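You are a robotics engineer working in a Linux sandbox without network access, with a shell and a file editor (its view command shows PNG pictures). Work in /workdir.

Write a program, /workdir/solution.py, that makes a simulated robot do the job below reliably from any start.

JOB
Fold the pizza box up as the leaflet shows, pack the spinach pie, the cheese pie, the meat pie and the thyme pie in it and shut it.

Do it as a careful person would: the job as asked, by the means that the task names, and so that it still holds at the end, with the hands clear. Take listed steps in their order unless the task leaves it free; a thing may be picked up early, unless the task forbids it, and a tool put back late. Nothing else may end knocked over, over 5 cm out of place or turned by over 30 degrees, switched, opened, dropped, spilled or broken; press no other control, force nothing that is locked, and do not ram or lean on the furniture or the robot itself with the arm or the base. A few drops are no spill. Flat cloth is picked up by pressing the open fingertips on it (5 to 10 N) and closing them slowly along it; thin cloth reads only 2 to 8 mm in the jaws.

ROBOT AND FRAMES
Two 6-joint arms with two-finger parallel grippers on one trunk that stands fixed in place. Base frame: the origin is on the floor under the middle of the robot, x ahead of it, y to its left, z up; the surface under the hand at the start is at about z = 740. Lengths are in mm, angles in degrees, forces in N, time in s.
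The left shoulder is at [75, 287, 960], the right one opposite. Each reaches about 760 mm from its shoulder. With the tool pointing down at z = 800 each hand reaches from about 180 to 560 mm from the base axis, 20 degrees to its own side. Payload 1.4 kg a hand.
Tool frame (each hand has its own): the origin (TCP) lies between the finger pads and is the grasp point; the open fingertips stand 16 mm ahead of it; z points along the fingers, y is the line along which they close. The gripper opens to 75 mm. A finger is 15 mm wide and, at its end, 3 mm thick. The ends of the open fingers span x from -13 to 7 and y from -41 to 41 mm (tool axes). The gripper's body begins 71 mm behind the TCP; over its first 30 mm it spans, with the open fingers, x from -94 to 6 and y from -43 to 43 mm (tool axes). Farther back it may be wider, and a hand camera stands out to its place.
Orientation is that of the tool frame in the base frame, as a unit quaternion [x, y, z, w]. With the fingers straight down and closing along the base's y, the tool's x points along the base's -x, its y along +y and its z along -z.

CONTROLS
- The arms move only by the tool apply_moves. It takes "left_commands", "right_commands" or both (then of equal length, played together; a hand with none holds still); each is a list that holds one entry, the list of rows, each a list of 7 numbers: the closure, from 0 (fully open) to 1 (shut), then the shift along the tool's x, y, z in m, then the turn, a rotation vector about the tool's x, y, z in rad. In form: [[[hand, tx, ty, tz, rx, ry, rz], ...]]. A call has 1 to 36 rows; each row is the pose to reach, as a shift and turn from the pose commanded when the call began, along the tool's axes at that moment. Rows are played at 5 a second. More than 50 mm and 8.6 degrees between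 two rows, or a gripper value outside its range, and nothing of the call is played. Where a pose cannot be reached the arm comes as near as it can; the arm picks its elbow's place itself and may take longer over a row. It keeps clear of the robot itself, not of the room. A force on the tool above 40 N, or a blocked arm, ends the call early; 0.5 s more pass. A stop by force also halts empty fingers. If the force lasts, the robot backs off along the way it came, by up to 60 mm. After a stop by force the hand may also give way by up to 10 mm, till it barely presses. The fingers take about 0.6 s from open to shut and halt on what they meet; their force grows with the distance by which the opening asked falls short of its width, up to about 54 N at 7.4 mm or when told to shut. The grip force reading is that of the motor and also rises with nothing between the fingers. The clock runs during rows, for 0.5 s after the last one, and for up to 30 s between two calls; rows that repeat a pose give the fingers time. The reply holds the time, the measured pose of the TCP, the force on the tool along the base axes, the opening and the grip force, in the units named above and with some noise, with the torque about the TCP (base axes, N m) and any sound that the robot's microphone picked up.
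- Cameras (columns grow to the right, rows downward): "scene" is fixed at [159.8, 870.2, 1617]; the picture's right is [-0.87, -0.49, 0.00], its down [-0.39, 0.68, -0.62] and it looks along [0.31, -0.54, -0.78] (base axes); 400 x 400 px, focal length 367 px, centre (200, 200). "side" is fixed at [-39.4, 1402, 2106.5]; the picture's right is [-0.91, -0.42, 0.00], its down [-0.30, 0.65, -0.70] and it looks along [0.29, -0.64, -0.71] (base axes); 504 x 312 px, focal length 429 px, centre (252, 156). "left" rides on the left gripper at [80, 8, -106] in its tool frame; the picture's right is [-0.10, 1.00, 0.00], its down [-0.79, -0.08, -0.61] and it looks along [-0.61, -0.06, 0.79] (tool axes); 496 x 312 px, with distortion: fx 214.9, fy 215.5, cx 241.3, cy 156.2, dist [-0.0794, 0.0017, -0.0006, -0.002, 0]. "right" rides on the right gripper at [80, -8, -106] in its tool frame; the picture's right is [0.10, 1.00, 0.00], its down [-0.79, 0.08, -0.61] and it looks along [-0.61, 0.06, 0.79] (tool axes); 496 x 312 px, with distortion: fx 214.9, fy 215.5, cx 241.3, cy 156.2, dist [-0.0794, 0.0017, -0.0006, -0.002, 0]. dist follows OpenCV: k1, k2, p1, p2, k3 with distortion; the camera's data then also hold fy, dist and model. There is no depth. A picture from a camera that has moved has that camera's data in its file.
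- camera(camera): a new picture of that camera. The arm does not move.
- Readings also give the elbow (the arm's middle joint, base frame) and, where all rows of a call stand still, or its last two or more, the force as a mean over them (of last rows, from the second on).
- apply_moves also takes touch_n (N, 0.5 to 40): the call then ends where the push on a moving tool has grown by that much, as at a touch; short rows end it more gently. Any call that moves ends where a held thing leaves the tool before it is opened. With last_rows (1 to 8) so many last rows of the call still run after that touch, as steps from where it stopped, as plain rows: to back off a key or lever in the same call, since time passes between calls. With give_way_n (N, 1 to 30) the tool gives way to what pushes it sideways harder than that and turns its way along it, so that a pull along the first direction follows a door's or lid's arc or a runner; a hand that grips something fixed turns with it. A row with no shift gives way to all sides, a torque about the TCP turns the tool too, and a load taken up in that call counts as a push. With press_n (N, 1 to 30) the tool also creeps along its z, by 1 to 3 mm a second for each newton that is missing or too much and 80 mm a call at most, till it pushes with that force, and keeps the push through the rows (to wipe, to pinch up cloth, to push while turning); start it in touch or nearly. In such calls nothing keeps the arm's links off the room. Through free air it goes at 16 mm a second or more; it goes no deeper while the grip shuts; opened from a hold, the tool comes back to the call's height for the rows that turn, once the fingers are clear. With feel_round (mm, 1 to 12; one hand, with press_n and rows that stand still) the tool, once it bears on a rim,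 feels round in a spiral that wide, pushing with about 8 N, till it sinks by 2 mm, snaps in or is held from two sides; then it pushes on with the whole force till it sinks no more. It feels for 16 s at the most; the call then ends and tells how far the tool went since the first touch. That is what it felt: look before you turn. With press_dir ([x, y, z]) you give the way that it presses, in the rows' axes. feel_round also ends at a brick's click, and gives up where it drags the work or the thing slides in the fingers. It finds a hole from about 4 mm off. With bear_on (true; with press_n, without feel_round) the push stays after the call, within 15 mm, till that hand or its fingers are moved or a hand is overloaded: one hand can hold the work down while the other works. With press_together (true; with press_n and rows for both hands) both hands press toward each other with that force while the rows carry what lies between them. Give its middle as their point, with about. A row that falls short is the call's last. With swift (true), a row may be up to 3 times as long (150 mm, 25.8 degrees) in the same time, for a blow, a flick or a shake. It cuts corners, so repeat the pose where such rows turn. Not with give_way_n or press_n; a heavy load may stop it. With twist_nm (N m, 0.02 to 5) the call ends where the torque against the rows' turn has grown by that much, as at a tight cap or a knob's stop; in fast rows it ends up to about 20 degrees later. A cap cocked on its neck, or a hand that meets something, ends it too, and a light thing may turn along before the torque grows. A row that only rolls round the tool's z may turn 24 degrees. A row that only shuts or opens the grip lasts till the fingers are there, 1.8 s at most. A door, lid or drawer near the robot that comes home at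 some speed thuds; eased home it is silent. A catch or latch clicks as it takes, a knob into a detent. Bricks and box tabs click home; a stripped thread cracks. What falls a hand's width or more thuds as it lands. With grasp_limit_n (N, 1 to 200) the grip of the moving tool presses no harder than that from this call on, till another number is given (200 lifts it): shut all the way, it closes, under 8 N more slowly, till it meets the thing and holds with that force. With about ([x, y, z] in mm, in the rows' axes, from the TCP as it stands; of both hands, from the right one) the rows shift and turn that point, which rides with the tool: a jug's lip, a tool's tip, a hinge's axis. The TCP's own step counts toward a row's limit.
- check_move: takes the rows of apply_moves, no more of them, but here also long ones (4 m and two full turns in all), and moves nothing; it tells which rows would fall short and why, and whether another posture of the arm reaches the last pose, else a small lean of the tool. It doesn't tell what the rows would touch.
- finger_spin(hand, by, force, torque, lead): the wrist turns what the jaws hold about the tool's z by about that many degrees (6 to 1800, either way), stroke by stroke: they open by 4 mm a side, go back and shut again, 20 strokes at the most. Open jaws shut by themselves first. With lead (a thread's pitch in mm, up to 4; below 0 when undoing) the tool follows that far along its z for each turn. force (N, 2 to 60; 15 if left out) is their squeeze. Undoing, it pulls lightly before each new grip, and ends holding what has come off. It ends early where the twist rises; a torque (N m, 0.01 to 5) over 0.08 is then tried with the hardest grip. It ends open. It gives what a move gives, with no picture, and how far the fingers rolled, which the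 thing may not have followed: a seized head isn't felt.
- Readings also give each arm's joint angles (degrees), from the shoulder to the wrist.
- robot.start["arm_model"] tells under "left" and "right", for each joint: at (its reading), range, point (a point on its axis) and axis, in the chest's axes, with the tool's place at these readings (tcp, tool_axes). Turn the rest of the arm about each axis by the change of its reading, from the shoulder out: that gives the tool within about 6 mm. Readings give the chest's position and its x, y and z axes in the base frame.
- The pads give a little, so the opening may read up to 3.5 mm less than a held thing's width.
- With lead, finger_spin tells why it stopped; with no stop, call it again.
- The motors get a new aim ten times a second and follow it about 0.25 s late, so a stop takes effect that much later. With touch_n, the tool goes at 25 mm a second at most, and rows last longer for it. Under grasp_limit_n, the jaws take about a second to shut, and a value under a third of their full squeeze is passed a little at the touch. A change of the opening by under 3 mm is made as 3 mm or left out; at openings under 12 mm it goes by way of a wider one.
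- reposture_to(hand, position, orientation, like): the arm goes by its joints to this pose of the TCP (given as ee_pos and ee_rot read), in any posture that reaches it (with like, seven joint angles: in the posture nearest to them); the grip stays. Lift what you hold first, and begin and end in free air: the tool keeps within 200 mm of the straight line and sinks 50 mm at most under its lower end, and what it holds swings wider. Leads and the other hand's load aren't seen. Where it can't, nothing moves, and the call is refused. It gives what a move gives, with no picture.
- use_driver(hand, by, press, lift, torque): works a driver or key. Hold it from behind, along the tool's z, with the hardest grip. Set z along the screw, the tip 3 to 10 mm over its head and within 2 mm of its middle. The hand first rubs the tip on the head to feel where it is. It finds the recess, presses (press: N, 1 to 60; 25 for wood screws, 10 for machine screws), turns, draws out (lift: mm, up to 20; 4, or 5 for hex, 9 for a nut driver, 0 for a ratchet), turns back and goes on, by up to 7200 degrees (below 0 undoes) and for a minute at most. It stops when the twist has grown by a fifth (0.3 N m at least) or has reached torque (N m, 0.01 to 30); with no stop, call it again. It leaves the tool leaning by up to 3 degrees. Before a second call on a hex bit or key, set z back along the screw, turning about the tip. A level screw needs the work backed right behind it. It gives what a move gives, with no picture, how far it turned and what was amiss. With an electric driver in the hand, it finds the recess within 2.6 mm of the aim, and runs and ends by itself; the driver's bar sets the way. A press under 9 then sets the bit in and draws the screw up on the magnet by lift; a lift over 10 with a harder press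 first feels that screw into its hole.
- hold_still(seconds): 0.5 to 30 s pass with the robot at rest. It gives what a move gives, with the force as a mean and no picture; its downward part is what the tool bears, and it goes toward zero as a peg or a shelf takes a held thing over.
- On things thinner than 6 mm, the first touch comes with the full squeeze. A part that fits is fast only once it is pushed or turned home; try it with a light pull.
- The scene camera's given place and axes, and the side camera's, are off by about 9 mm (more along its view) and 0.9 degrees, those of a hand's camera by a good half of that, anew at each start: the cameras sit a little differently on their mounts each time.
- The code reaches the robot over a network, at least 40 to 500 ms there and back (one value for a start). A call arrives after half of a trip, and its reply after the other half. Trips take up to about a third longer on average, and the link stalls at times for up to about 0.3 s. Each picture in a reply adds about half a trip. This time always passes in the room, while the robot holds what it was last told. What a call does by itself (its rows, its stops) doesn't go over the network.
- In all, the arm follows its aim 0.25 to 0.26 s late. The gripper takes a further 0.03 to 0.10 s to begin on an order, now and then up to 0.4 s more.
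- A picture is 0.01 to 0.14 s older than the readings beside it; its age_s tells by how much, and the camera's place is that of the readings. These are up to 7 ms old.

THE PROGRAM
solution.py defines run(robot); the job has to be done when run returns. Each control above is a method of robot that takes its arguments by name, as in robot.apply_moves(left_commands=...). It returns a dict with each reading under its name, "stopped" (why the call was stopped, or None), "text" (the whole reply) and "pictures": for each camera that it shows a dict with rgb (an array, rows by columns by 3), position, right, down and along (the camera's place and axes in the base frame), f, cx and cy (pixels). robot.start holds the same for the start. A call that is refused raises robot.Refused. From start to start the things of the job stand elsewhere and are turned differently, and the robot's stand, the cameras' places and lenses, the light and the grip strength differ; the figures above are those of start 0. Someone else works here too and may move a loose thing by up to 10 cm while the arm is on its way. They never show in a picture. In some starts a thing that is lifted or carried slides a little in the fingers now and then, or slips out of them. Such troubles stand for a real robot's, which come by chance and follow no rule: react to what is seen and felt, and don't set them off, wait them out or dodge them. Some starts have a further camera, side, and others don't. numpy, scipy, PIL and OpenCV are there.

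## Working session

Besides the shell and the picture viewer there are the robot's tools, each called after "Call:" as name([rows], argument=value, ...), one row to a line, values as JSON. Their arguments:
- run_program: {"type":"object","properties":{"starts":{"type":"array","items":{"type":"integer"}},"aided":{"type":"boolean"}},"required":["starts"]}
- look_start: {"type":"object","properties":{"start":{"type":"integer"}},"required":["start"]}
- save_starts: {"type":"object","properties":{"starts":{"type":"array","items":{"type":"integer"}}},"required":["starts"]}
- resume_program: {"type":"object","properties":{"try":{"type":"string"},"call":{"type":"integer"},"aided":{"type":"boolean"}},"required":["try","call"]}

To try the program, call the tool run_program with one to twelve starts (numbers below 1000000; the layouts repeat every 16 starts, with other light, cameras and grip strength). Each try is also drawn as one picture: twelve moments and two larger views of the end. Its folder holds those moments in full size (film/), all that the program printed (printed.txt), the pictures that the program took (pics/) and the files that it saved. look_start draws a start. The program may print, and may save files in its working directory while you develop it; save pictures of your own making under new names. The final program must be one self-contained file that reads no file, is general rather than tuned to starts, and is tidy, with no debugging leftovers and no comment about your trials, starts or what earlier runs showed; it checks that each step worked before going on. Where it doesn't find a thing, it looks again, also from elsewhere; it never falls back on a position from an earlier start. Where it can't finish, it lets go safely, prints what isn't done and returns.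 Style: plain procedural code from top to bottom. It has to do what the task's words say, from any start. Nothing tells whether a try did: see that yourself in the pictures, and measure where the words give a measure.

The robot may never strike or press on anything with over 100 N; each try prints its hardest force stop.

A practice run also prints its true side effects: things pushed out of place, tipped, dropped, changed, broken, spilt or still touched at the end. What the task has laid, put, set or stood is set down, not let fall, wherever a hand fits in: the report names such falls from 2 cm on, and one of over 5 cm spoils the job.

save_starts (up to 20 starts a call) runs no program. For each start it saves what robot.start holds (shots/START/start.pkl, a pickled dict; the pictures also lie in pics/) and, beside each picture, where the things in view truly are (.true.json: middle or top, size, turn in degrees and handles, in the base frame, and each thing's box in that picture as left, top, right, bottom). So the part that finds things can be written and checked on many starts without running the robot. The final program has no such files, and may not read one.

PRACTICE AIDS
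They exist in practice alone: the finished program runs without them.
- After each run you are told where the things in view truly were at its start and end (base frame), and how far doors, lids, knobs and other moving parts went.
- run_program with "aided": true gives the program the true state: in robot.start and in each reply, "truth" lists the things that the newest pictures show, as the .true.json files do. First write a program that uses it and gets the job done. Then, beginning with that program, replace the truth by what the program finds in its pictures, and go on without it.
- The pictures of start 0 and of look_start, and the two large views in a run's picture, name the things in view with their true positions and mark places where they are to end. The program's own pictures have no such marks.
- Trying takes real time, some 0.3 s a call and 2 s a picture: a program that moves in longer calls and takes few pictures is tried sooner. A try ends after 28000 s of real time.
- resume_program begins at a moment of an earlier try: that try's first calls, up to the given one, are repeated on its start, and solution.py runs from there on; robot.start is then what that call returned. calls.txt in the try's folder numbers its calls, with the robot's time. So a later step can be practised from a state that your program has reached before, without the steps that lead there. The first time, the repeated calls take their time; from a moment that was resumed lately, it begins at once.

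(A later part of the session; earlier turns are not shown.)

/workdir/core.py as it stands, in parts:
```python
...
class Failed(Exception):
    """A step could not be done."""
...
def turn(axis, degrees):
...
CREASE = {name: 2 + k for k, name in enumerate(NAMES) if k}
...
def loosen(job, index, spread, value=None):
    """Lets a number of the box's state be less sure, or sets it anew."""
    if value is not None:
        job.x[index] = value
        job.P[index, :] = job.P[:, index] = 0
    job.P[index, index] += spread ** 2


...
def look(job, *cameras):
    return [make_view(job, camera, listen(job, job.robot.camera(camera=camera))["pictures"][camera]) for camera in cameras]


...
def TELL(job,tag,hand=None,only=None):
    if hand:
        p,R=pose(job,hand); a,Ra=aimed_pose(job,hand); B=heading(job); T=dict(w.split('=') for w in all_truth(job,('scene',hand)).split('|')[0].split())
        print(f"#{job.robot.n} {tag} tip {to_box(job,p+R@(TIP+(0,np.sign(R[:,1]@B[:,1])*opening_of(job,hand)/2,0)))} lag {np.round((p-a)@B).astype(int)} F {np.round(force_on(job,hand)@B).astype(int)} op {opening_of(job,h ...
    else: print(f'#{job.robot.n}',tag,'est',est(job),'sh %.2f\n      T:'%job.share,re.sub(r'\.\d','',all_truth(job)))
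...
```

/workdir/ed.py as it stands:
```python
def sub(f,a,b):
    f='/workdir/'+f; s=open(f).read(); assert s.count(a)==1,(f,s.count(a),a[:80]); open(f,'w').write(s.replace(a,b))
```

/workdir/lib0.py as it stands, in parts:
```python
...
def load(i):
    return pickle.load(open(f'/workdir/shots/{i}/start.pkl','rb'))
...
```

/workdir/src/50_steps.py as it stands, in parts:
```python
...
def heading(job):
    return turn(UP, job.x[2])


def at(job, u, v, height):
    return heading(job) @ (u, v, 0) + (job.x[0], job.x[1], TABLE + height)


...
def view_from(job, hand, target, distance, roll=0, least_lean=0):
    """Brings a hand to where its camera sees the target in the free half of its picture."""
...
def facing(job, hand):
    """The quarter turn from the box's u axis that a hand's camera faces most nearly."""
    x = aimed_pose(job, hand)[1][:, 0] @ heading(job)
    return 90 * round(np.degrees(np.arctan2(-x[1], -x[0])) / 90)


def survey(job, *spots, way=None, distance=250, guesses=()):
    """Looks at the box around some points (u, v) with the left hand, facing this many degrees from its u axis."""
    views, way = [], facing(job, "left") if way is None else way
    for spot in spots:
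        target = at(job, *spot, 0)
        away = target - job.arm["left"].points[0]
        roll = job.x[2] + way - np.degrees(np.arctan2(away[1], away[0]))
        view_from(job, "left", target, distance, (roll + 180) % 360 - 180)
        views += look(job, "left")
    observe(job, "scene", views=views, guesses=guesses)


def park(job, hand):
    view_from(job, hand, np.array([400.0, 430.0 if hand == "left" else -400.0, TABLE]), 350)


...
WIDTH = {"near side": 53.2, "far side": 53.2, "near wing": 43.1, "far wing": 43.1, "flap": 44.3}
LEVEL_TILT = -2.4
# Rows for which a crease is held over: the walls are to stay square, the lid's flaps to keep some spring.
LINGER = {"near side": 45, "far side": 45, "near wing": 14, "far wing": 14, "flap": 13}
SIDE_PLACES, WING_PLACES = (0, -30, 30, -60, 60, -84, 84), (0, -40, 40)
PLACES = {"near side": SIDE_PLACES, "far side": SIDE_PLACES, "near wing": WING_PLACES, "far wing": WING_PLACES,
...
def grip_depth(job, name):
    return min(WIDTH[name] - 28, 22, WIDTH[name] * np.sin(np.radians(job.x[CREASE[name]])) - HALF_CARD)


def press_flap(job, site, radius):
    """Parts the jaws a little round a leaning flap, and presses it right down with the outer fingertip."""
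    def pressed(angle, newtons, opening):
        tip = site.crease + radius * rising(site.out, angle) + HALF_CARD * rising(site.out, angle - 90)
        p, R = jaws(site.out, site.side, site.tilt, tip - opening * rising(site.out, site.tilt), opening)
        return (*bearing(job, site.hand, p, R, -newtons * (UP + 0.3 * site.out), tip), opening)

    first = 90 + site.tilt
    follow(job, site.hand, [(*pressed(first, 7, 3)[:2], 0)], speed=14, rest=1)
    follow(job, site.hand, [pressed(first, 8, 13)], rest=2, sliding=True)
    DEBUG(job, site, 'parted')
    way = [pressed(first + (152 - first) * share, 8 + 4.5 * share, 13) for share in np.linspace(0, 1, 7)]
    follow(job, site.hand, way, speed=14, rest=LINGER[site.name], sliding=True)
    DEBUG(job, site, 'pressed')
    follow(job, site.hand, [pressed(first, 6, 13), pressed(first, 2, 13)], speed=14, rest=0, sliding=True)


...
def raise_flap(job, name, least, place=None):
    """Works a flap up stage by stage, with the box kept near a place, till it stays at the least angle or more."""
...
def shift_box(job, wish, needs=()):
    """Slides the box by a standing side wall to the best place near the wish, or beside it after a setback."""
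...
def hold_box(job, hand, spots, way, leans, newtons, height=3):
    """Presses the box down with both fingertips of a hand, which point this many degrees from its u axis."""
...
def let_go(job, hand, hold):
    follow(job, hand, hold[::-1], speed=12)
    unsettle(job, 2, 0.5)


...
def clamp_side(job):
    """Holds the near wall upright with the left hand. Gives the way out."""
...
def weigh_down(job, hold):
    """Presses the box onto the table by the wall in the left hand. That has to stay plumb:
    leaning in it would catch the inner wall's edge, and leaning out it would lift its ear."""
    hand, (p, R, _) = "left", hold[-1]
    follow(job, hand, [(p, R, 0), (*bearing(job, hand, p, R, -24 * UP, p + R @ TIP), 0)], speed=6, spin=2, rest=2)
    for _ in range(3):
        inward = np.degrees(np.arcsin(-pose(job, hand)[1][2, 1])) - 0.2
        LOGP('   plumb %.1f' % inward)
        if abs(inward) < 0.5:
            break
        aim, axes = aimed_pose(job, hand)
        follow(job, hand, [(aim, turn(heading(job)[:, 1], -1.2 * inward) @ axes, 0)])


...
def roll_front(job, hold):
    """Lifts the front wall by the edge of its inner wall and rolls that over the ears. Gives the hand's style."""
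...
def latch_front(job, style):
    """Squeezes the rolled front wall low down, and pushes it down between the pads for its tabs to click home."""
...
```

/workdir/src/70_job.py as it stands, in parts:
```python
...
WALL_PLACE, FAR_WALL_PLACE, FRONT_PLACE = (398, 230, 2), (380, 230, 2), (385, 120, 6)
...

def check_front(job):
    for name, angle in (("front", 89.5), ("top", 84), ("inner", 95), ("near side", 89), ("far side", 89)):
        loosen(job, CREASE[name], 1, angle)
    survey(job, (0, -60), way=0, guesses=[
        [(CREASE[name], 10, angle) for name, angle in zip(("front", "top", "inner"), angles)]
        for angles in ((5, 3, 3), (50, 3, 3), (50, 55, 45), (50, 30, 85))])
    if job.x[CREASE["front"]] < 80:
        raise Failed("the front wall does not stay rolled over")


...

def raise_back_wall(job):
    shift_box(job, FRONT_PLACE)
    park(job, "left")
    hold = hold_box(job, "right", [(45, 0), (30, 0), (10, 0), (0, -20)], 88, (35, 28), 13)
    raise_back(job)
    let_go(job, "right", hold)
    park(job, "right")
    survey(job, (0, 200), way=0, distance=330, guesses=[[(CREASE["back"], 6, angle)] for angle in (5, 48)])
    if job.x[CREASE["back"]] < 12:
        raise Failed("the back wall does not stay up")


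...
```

Call:
resume_program(try="063_start48", call=474, aided=true)

```text
start 48: the program ran to its end; ended at 789 s after 153 calls; force stops 0; side effects: pie sheet was pushed out of place; pie box left side is still touched; picture: runs/070_start48/film.png
truly, at the start (base frame, mm): pizza box middle [440.0, 317.0, 741.0], turned 1.0 degrees; spinach pie middle [497.0, -156.0, 754.0], turned -17.0 degrees; pizza box inside top [440.0, 318.0, 743.0], turned 1.0 degrees; cheese pie middle [600.0, -104.0, 753.0], turned 155.0 degrees; meat pie middle [568.0, -188.0, 753.0], turned -26.0 degrees; thyme pie middle [527.0, -76.0, 753.0], turned -13.0 degrees; pizza box left front ear middle [319.0, 187.0, 741.0], turned to -0.0 degrees (shut 90.0, open 0.0); pizza box inner wall middle [443.0, 129.0, 741.0], turned to 0.0 degrees (shut 90.0, open 0.0); pizza box wall top middle [443.0, 159.0, 741.0], turned to -0.0 degrees (shut 90.0, open 0.0); pizza box front wall middle [442.0, 188.0, 741.0], turned to -0.0 degrees (shut 90.0, open 0.0); pizza box left side middle [317.0, 315.0, 741.0], turned to 0.0 degrees (shut 90.0, open 0.0); red tin middle [510.0, -680.0, 760.0], turned -96.0 degrees; pizza box right front ear middle [565.0, 191.0, 741.0], turned to -0.0 degrees (shut 90.0, open 0.0); pizza box right side middle [563.0, 319.0, 741.0], turned to 0.0 degrees (shut 90.0, open 0.0); pizza box left back ear middle [315.0, 442.0, 741.0], turned to 0.0 degrees (shut 90.0, open 0.0); green tin middle [400.0, -850.0, 760.0], turned -87.0 degrees
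truly, at the end (base frame, mm): pizza box middle [383.0, 127.0, 742.0], turned 6.0 degrees; spinach pie middle [492.0, -266.0, 754.0], turned -17.0 degrees; pizza box inside top [383.0, 129.0, 743.0], turned 6.0 degrees; cheese pie middle [596.0, -216.0, 753.0], turned 155.0 degrees; meat pie middle [564.0, -299.0, 753.0], turned -26.0 degrees; thyme pie middle [524.0, -188.0, 753.0], turned -13.0 degrees; pizza box wall top middle [394.0, 29.0, 795.0], turned to 80.2 degrees (shut 90.0, open 0.0); pizza box inner wall middle [393.0, 33.0, 770.0], turned to 99.0 degrees (shut 90.0, open 0.0); pizza box front wall middle [394.0, 26.0, 768.0], turned to 89.6 degrees (shut 90.0, open 0.0); pizza box left side middle [287.0, 117.0, 768.0], turned to 89.2 degrees (shut 90.0, open 0.0); pizza box left back ear middle [305.0, 220.0, 769.0], turned to 86.0 degrees (shut 90.0, open 0.0); pizza box left front ear middle [326.0, 22.0, 768.0], turned to 89.6 degrees (shut 90.0, open 0.0); pizza box right front ear middle [461.0, 37.0, 768.0], turned to 89.6 degrees (shut 90.0, open 0.0); pizza box back wall middle [369.0, 255.0, 742.0], turned to -0.2 degrees (shut 90.0, open 0.0); pizza box right side middle [479.0, 138.0, 768.0], turned to 89.2 degrees (shut 90.0, open 0.0); pizza box right back ear middle [440.0, 234.0, 769.0], turned to 85.6 degrees (shut 90.0, open 0.0)
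truly, parts that move: pizza box left front ear turns from 90 (shut) to 0 (open) degrees: -0 at the start, -0 to 90.1 on the way, 89.6 at the end; pizza box inner wall turns from 90 (shut) to 0 (open) degrees: 0 at the start, 0 to 108.4 on the way, 99 at the end; pizza box wall top turns from 90 (shut) to 0 (open) degrees: -0 at the start, -0.3 to 96.9 on the way, 80.2 at the end; pizza box front wall turns from 90 (shut) to 0 (open) degrees: -0 at the start, -0 to 90.5 on the way, 89.6 at the end; pizza box left side turns from 90 (shut) to 0 (open) degrees: 0 at the start, 0 to 91.1 on the way, 89.2 at the end; pizza box right front ear turns from 90 (shut) to 0 (open) degrees: -0 at the start, -0 to 90.2 on the way, 89.6 at the end; pizza box right side turns from 90 (shut) to 0 (open) degrees: 0 at the start, 0 to 90 on the way, 89.2 at the end; pizza box left back ear turns from 90 (shut) to 0 (open) degrees: 0 at the start, 0 to 86.3 on the way, 86 at the end
state /workdir/runs/063_start48/state_474.pkl
shift ('near side', 40, 1) [385. 120.   6.] [385.7 121.8   6. ]
roll (0, -1, 0) -0.026976885196597324 -0.15400967719901204 12.23410198458361
   touch -1.7
   plumb 1.7
   plumb 0.6
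   plumb -0.5
#569 26,56 tip 30 64 F [0 6] op 54 front=90.5 top=57.5 inner=11.6 ns=88.9 fs=87.9
#573 26,46 tip 29 47 F [-1  7] op 48 front=89.7 top=92.2 inner=12.8 ns=89.3 fs=89.4
#577 30,40 tip 27 38 F [-2  7] op 27 front=90.0 top=94.7 inner=25.3 ns=89.6 fs=89.9
#581 31,33 tip 34 33 F [-4  4] op 33 front=90.2 top=96.5 inner=34.5 ns=89.8 fs=90.0
   #583 row 2 (right hand): the held thing left the tool
== kept 587 down
   #595 row 5 (right hand): the held thing left the tool
#603 squeezed tip [  2.1 -90.6   5.9] lag [ 0 -1 -1] F [ 0 -1  0] op 8.6 T: front=90 top=78 inner=103
#609 pushed tip [ -5.  -90.2  -1.1] lag [52 42 75] F [ 2  0 25] op 8.6 T: front=90 top=79 inner=101
#615 squeezed tip [  0.5 -89.5   5.2] lag [5 1 6] F [-1 -1  1] op 8.6 T: front=90 top=80 inner=100
   #619  heard: click, click
#621 pushed tip [ -5.5 -89.5  -1.5] lag [53 42 75] F [ 4  1 27] op 8.6 T: front=90 top=80 inner=100
```

```bash
cd /workdir && cat > ed1.py <<'EOF'
from ed import sub
f='src/50_steps.py'
sub(f,'[1][2, 1])) - 0.2','[1][2, 1])) - 0.3')
sub(f,'turn(heading(job)[:, 1], -1.2 * inward)','turn(heading(job)[:, 1], -inward)')
sub(f,'''def survey(job, *spots, way=None, distance=250, guesses=()):
    """Looks at the box around some points (u, v) with the left hand, facing this many degrees from its u axis."""
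    views, way = [], facing(job, "left") if way is None else way
    for spot in spots:
        target = at(job, *spot, 0)
        away = target - job.arm["left"].points[0]
        roll = job.x[2] + way - np.degrees(np.arctan2(away[1], away[0]))
        view_from(job, "left", target, distance, (roll + 180) % 360 - 180)
        views += look(job, "left")
''','''def survey(job, *spots, hand="left", way=None, distance=250, guesses=()):
    """Looks at the box around some points (u, v) with a hand's camera, facing this many degrees from its u axis."""
    views, way = [], facing(job, hand) if way is None else way
    for spot in spots:
        target = at(job, *spot, 0)
        away = target - job.arm[hand].points[0]
        roll = job.x[2] + way - np.degrees(np.arctan2(away[1], away[0]))
        view_from(job, hand, target, distance, (roll + 180) % 360 - 180)
        views += look(job, hand)
''')
sub(f,'''# Rows for which a crease is held over: the walls are to stay square, the lid's flaps to keep some spring.
LINGER = {"near side": 45, "far side": 45, "near wing": 14, "far wing": 14, "flap": 13}
''','''DEPTH = {"near side": 22, "far side": 22, "near wing": 11.5, "far wing": 11.5, "flap": 16.3}
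# Rows for which a crease is held over: walls and wings are to stay square, the flap to keep some spring.
LINGER = {"near side": 45, "far side": 50, "near wing": 45, "far wing": 45, "flap": 13}
''')
sub(f,'return min(WIDTH[name] - 28, 22, WIDTH','return min(DEPTH[name], WIDTH')
sub(f,'8 + 4.5 * share','8 + 5 * share')
f='src/70_job.py'
s=open(f).read()
a=s.index('def check_front('); b=s.index('def raise_back_wall(')
s=s[:a]+'''def check_front(job, hand, way):
    for name, angle in (("front", 89.5), ("top", 84), ("inner", 95), ("near side", 89), ("far side", 89)):
        loosen(job, CREASE[name], 1, angle)
    survey(job, (0, -60), hand=hand, way=way, guesses=[
        [(CREASE[name], 10, angle) for name, angle in zip(("front", "top", "inner"), angles)]
        for angles in ((5, 3, 3), (50, 3, 3), (50, 55, 45), (50, 30, 85))])
    if job.x[CREASE["front"]] < 80:
        raise Failed("the front wall does not stay rolled over")


def fold_front(job):
    shift_box(job, FRONT_PLACE)
    clamp = clamp_side(job)
    if job.x[CREASE["front"]] < 80:
        latch_front(job, roll_front(job, clamp))
    for v in (-92, -95, -89):
        check_front(job, "right", 90)
        hold = hold_box(job, "right", [(10, v), (30, v)], 81, (8, 16, 24), 28, 56)
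        TELL(job, 'ridge', 'right', 'front top inner')
        let_go(job, "right", hold)
        if job.clicks >= 2:
            break
    park(job, "right")
    let_go(job, "left", clamp)
    check_front(job, "left", 0)
    if job.clicks < 2:
        raise Failed("the front wall's tabs do not click home")


def raise_lid_flaps(job):
    survey(job, (0, 250))
    for name, least in (("near wing", 86), ("far wing", 86), ("flap", 81)):
        raise_flap(job, name, least, FRONT_PLACE)


'''+s[b:]
open(f,'w').write(s)
EOF
python3 ed1.py; grep -n "click" dry.py | head; for s in 49 51 52 53 54 59 60 62 63; do echo "== $s"; grep -E "(nw|fw) (pressed|stand|pinch)" runs/063_start$s/log.txt | sed -E 's/#[0-9]+ //g; s/ at \[.*//; s/ +/ /g' | cut -c1-170 | grep -v pinch; done
```

```text
14:        job.q[hand]=q.copy(); job.aim[hand]=q.copy(); job.grip[hand]=g; S=[f.name for f in traceback.extract_stack()]; job.clicks+='latch_front' in S; job.reading[hand+'_opening']=max(g,48 if 'pinch_flap' in S or 'carry_pie' in S else 9 if 'latch_front' in S else 2.5); job.reading[hand+'_wrist_force']=job.reading[hand+'_mean force']=[0,0,22]; job.reading[hand+'_grip_force']=3; job.told[hand]=(p,R)
== 49
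 nw stand 0,-1 tilt 47/48 op 2.1 nw parted 0,-1 tilt 46/48 op 13.5 nw pressed 0,-1 tilt 46/48 op 13.1 -> est 88 true nan
 fw stand -40,-1 tilt 48/48 op 2.1 fw parted -40,-1 tilt 45/48 op 13.1 fw pressed -40,-1 tilt 46/48 op 12.7 -> est 81 true nan
 fw stand -40,-1 tilt 48/48 op 2.1 fw parted -40,-1 tilt 45/48 op 13.1 fw pressed -40,-1 tilt 46/48 op 12.7 -> est 81 true nan
== 51
 nw stand -40,-1 tilt 37/37 op 2.2 nw parted -40,-1 tilt 37/37 op 13.6 nw pressed -40,-1 tilt 36/37 op 13.6 -> est 88 true nan
 fw stand 0,-1 tilt 62/62 op 2.6 -> est 88 true nan
== 52
 nw stand -40,1 tilt 41/42 op 2.0 nw parted -40,1 tilt 40/42 op 13.4 nw pressed -40,1 tilt 40/42 op 13.1 -> est 91 true nan
 fw stand -40,-1 tilt 47/48 op 2.1 fw parted -40,-1 tilt 46/48 op 13.5 fw pressed -40,-1 tilt 46/48 op 13.3 -> est 83 true nan
== 53
 nw stand 0,1 tilt 47/48 op 2.0 nw parted 0,1 tilt 45/48 op 13.3 nw pressed 0,1 tilt 46/48 op 13.0 -> est 90 true nan
 fw stand -40,-1 tilt 48/48 op 2.0 fw parted -40,-1 tilt 45/48 op 13.0 fw pressed -40,-1 tilt 46/48 op 12.8 -> est 80 true nan
 fw stand -40,-1 tilt 48/48 op 2.0 fw parted -40,-1 tilt 45/48 op 13.1 fw pressed -40,-1 tilt 46/48 op 12.8 -> est 79 true nan
== 54
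 nw stand -40,-1 tilt 41/42 op 2.0 nw parted -40,-1 tilt 40/42 op 13.3 nw pressed -40,-1 tilt 40/42 op 12.9 -> est 92 true nan
 fw stand 0,-1 tilt 48/48 op 2.0 fw parted 0,-1 tilt 45/48 op 13.7 fw pressed 0,-1 tilt 46/48 op 13.3 -> est 89 true nan
== 59
 nw stand 0,-1 tilt 48/48 op 2.2 nw parted 0,-1 tilt 46/48 op 13.5 nw pressed 0,-1 tilt 46/48 op 12.4 -> est 88 true nan
 fw stand -40,-1 tilt 47/48 op 2.2 fw parted -40,-1 tilt 46/48 op 13.5 fw pressed -40,-1 tilt 46/48 op 13.2 -> est 88 true nan
== 60
 nw stand 40,-1 tilt 41/42 op 2.0 nw parted 40,-1 tilt 40/42 op 13.4 nw pressed 40,-1 tilt 40/42 op 13.1 -> est 91 true nan
 fw stand -40,-1 tilt 48/48 op 2.2 fw parted -40,-1 tilt 46/48 op 13.6 fw pressed -40,-1 tilt 46/48 op 13.0 -> est 82 true nan
== 62
 nw stand 0,-1 tilt 47/48 op 2.1 nw parted 0,-1 tilt 46/48 op 13.3 nw pressed 0,-1 tilt 46/48 op 13.1 -> est 89 true nan
 fw stand -40,-1 tilt 47/48 op 2.5 fw parted -40,-1 tilt 46/48 op 13.8 fw pressed -40,-1 tilt 46/48 op 12.7 -> est 86 true nan
== 63
 nw stand 0,-1 tilt 48/48 op 2.1 nw parted 0,-1 tilt 46/48 op 13.6 nw pressed 0,-1 tilt 47/48 op 13.1 -> est 92 true nan
 fw stand -40,-1 tilt 47/48 op 2.1 fw parted -40,-1 tilt 45/48 op 13.4 fw pressed -40,-1 tilt 46/48 op 13.0 -> est 88 true nan
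```

```bash
cd /workdir && for s in 49 51 54 59 60 63; do grep -E "take|gripped|lifted|held " runs/063_start$s/log.txt | grep -v "left the" | awk '/take/{printf "%s: ",$1} /gripped|lifted/{printf "%s/%s ",$2,$3} /held/{printf "-> %s/%s; ",$5,$3}'; echo; done; python3 - <<'EOF'
import pickle,numpy as np
# grip force readings of the right hand with nothing in the jaws, by last change of opening
for s in (49,54,59,60):
    M=pickle.load(open(f'runs/063_start{s}/moves.pkl','rb'))
    F=np.array([(m['read']['right_opening'],m['read']['right_grip_force']) for m in M if m['hand']=='right'])
    E=F[(F[:,0]>55)&(F[:,0]<74.5)]
    print(s,len(E),np.percentile(E[:,1],[0,25,50,75,90,100]))
EOF
```

```text
spinach: 53.4/2.4 53.4/2.1 -> 53.4/2.4; cheese: 45.6/2.3 45.8/2.7 -> 45.8/2.7; meat: 44.6/3.4 44.6/3.9 -> 44.6/3.7; thyme: 45.6/3.1 45.6/2.5 -> 45.6/2.5; 
spinach: 49.1/3.1 49.1/4.3 -> 49.1/3.9; cheese: 46.5/1.9 46.5/2.4 -> 46.5/1.9; meat: 45.4/2.7 45.4/2.6 -> 45.5/2.7; thyme: 46.6/1.7 46.6/1.9 -> 46.6/2.1; 
spinach: 53.0/1.7 50.3/3.1 -> 50.3/2.6; cheese: 46.4/2.2 46.4/1.9 -> 46.4/1.8; meat: 44.1/3.3 44.1/3.6 -> 44.1/3.2; thyme: 43.3/6.2 45.2/1.3 -> 45.2/0.7; 
spinach: 52.9/1.8 52.9/1.6 -> 52.9/2.5; cheese: 45.6/2.7 45.6/2.2 -> 45.6/2.4; meat: 45.6/3.1 45.6/2.9 -> 45.6/2.9; thyme: 47.5/1.2 47.5/1.6 -> 47.5/1.7; 
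spinach: 50.4/4.1 50.4/3.6 -> 50.4/3.3; cheese: 44.9/2.7 44.9/2.8 -> 44.9/3.2; meat: 45.6/3.0 45.6/2.5 -> 45.6/2.4; thyme: 46.2/2.1 46.2/1.6 -> 46.2/2.3; 
spinach: 52.5/1.9 52.5/1.2 -> 52.5/1.9; cheese: 46.6/2.1 46.6/2.2 -> 46.6/2.4; meat: 47.0/1.7 47.0/1.7 -> 47.0/2.4; thyme: 46.6/2.3 46.6/1.5 -> 46.6/1.9; 
49 48 [0.  0.  0.1 0.1 0.1 0.2]
54 31 [0.  0.  0.  0.1 0.1 0.2]
59 39 [0.  0.  0.1 0.1 0.1 0.3]
60 33 [0.  0.  0.  0.1 0.1 0.2]
```

```bash
cd /workdir && grep -n "^def \|^[A-Z_]* =" src/30_see.py | tr '\n' ' ' | cut -c1-1500; echo; sed -n '/^PIES/,$p' src/30_see.py; grep -E "see |take|packed|FAILED" runs/063_start55/log.txt | cut -c1-140 | head -20
```

```text
4:BOX = slice(0, 17) 5:PART = {"left": slice(17, 45), "right": slice(45, 73), "scene": slice(73, 79), "side": slice(79, 85)} 6:FIXED_SPREAD = np.array([8, 8, 8, 0.7, 0.7, 0.7]) 7:PICTURE_SPREAD = np.array([0.6, 0.6, 0.6, 0.15, 0.15, 0.2]) 8:TIP_CORNER = np.array([[6.5, -40.0, 15.0], [6.5, 40.0, 15.0]]) 11:def project(view, points): 22:def sample(image, pixels): 28:def make_view(job, camera, picture): 43:def aim_view(job, view, x, jitter=np.zeros(6)): 57:def camera_effects(job, view, x): 69:def pixel_slopes(view, points, normals): 75:def camera_rows(view, points, slopes): 79:def box_rows(frames, panel, points, slopes): 87:def arm_capsules(job, hand, q): 94:def behind_arms(job, view, points): 105:def seen_edges(job, view, frames): 127:def find_edges(view, pixels, normals, reach): 141:def fit_views(job, views, reaches=(24, 24, 16, 10, 6, 4, 3, 3)): 183:def card_covered(job, view, box): 195:def card_colour(warmth): 199:def measure(job, rows, misses, noise): 208:def fingertip_pixels(view): 228:def learn_mount(job, view): 243:def loosen(job, index, spread, value=None): 251:def behind_fingers(view, pixels): 264:def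 from_above(job, view, low, high, cell, height): 275:def drawn(outlines, cell, radius): 284:def mean_under(values, stencil): 288:def disc(radius): 292:def standing_out(values, shape, inward, outward): 298:def best_match(plan, headings, score_at): 309:def find_box(job, view): 326:def rounded(corners, radius): 331:def oblong(x, y): 335:TRAY = rounded(oblong(75, 85), 10) 337:

PIES = {
    "spinach": (TRIANGLE, 120, (1.0, 0.72), (0.77, 0.58, 0.3)),
    "cheese": (rounded([(0, 0)], 26), 0, (0.88, 0.98), (0.88, 0.78, 0.56)),
    "meat": (rounded(oblong(15, 15), 11), 90, (0.92, 0.98), (0.45, 0.26, 0.17)),
    "thyme": (rounded([(0, 0)], 26), 0, (0.88, 0.98), (0.32, 0.3, 0.18)),
}


def find_tray(job, view, near, reach):
    """The dark tray's likeliest x, y and heading near a point, and how well it fits there (1 at best)."""
    plan = from_above(job, view, near - reach - 150, near + reach + 150, max(2.0, reach / 100), 9)
    dark = plan.known * np.clip((0.42 - plan.light) / 0.15, -1, 1) * (plan.rgb[..., 0] - plan.rgb[..., 2] < 0.1)

    def score_at(R):
        return standing_out(dark, drawn([TRAY @ R], plan.cell, 160), 12 / plan.cell, 12 / plan.cell)

    place, _ = best_match(plan, np.arange(0, 180, 6.0), score_at)
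    return best_match(plan, place[2] + np.arange(-5, 5.1, 1.0), score_at)


def find_pie(job, view, name, near, reach, floor):
    """A pie's likeliest x, y and heading near a point, and how well its shape and filling fit there (1 at best)."""
    outline, period, (foot, top), colour = PIES[name]
    for cell, span in ((2.0, reach), (1.0, 9)):
        plan = from_above(job, view, near - span - 80, near + span + 80, cell, floor)
        warmth = np.where(plan.known, plan.warmth, np.median(plan.warmth[plan.known]) if plan.known.any() else 0)
        warmth = cv2.blur(np.clip(100 * warmth, 0, 255).astype(np.uint8), (3, 3))
        crust = np.minimum((warmth - 16.0 - cv2.medianBlur(warmth, 2 * int(55 / cell) + 1)) / 10,
                           (plan.rgb[..., 0] - plan.rgb[..., 2] - 0.09) / 0.05)
        crust = np.clip(crust, -1, 1) * plan.known
        nearer = PIE_HEIGHT / (view.eye[2] - TABLE - floor - PIE_HEIGHT)
        lean = (near - view.eye[:2]) * nearer
        tint = np.stack([mean_under(plan.rgb[..., k], drawn([rounded([lean], 11)], cell, 80)) for k in range(3)], -1)
        unlike = np.log((tint + 0.05) / np.add(colour, 0.05))
        unlike = np.linalg.norm(unlike - 0.65 * unlike.mean(2, keepdims=True), axis=2)
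        unlike = cv2.erode(np.maximum(3 * (unlike - 0.12), 0), disc(3 / cell))
        unlike += 9 * (np.abs(plan.grid - near).max(2) > span)

        def score_at(R):
            hull = rounded(np.vstack([foot * outline @ R, top * (1 + nearer) * outline @ R + lean]), 0)
            return standing_out(crust, drawn([hull], cell, 80), 8 / cell, 8 / cell) - unlike

        place, score = best_match(plan, np.arange(0, period + 1, 4 * cell), score_at)
        if score < 0:
            break
        near = place[:2]
    return place, score
   see spinach [ 425. -236.] 0.49 0.75 0.35 0.68 [ 409. -178.  100.]
spinach take 430 28 [-2.  0. -4.] 0.79 put 51 28 [30. 34.]
   packed [23.5 39.7] []
cheese take 15 16 [-1.  0.  0.] 0.84 put 51 16 [-42.  34.]
   see cheese [339.2 144.9] 0.68 0.51 0.47 0.11 [341.2 146.9   0. ]
   packed [-39.8  35.8] []
   see meat [ 427. -238.] 0.43 -0.04 0.37 0.66 [ 374. -250.   56.]
   see meat [ 427. -238.] 0.42 0.05 0.34 0.69 [ 374. -251.   56.]
   see meat [384.5 115.4] 0.63 0.29 0.52 0.04 [307.5 229.4  32. ]
FAILED the meat pie is out of reach ['pack_pies', 'pack_pie', 'carry_pie']
   see meat [ 425. -236.] 0.49 -0.02 0.24 0.72 [ 370. -255.   80.]
   see meat [ 425. -236.] 0.49 -0.07 0.23 0.71 [ 370. -255.   80.]
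   see meat [384.  116.6] 0.66 0.36 0.51 0.15 [308.  228.6  52. ]
meat take 52 40 [ 12.   1. -44.] 0.11 put 51 22 [ 30. -38.]
   see meat [308.  228.6] 0.67 0.36 0.22 0.16 [319.  236.6  44. ]
   see meat [ 425. -236.] 0.45 -0.04 0.30 0.71 [ 374. -250.   56.]
   see meat [384.  116.6] 0.66 0.31 0.51 0.12 [308.  229.6  48. ]
meat take 48 40 [ 16.  -5. -32.] 0.13 put 51 22 [ 30. -38.]
   see meat [308.  229.6] 0.68 0.35 0.23 0.15 [320.  236.6  44. ]
   see meat [ 427. -238.] 0.46 -0.01 0.28 0.58 [ 374. -250.   60.]
```

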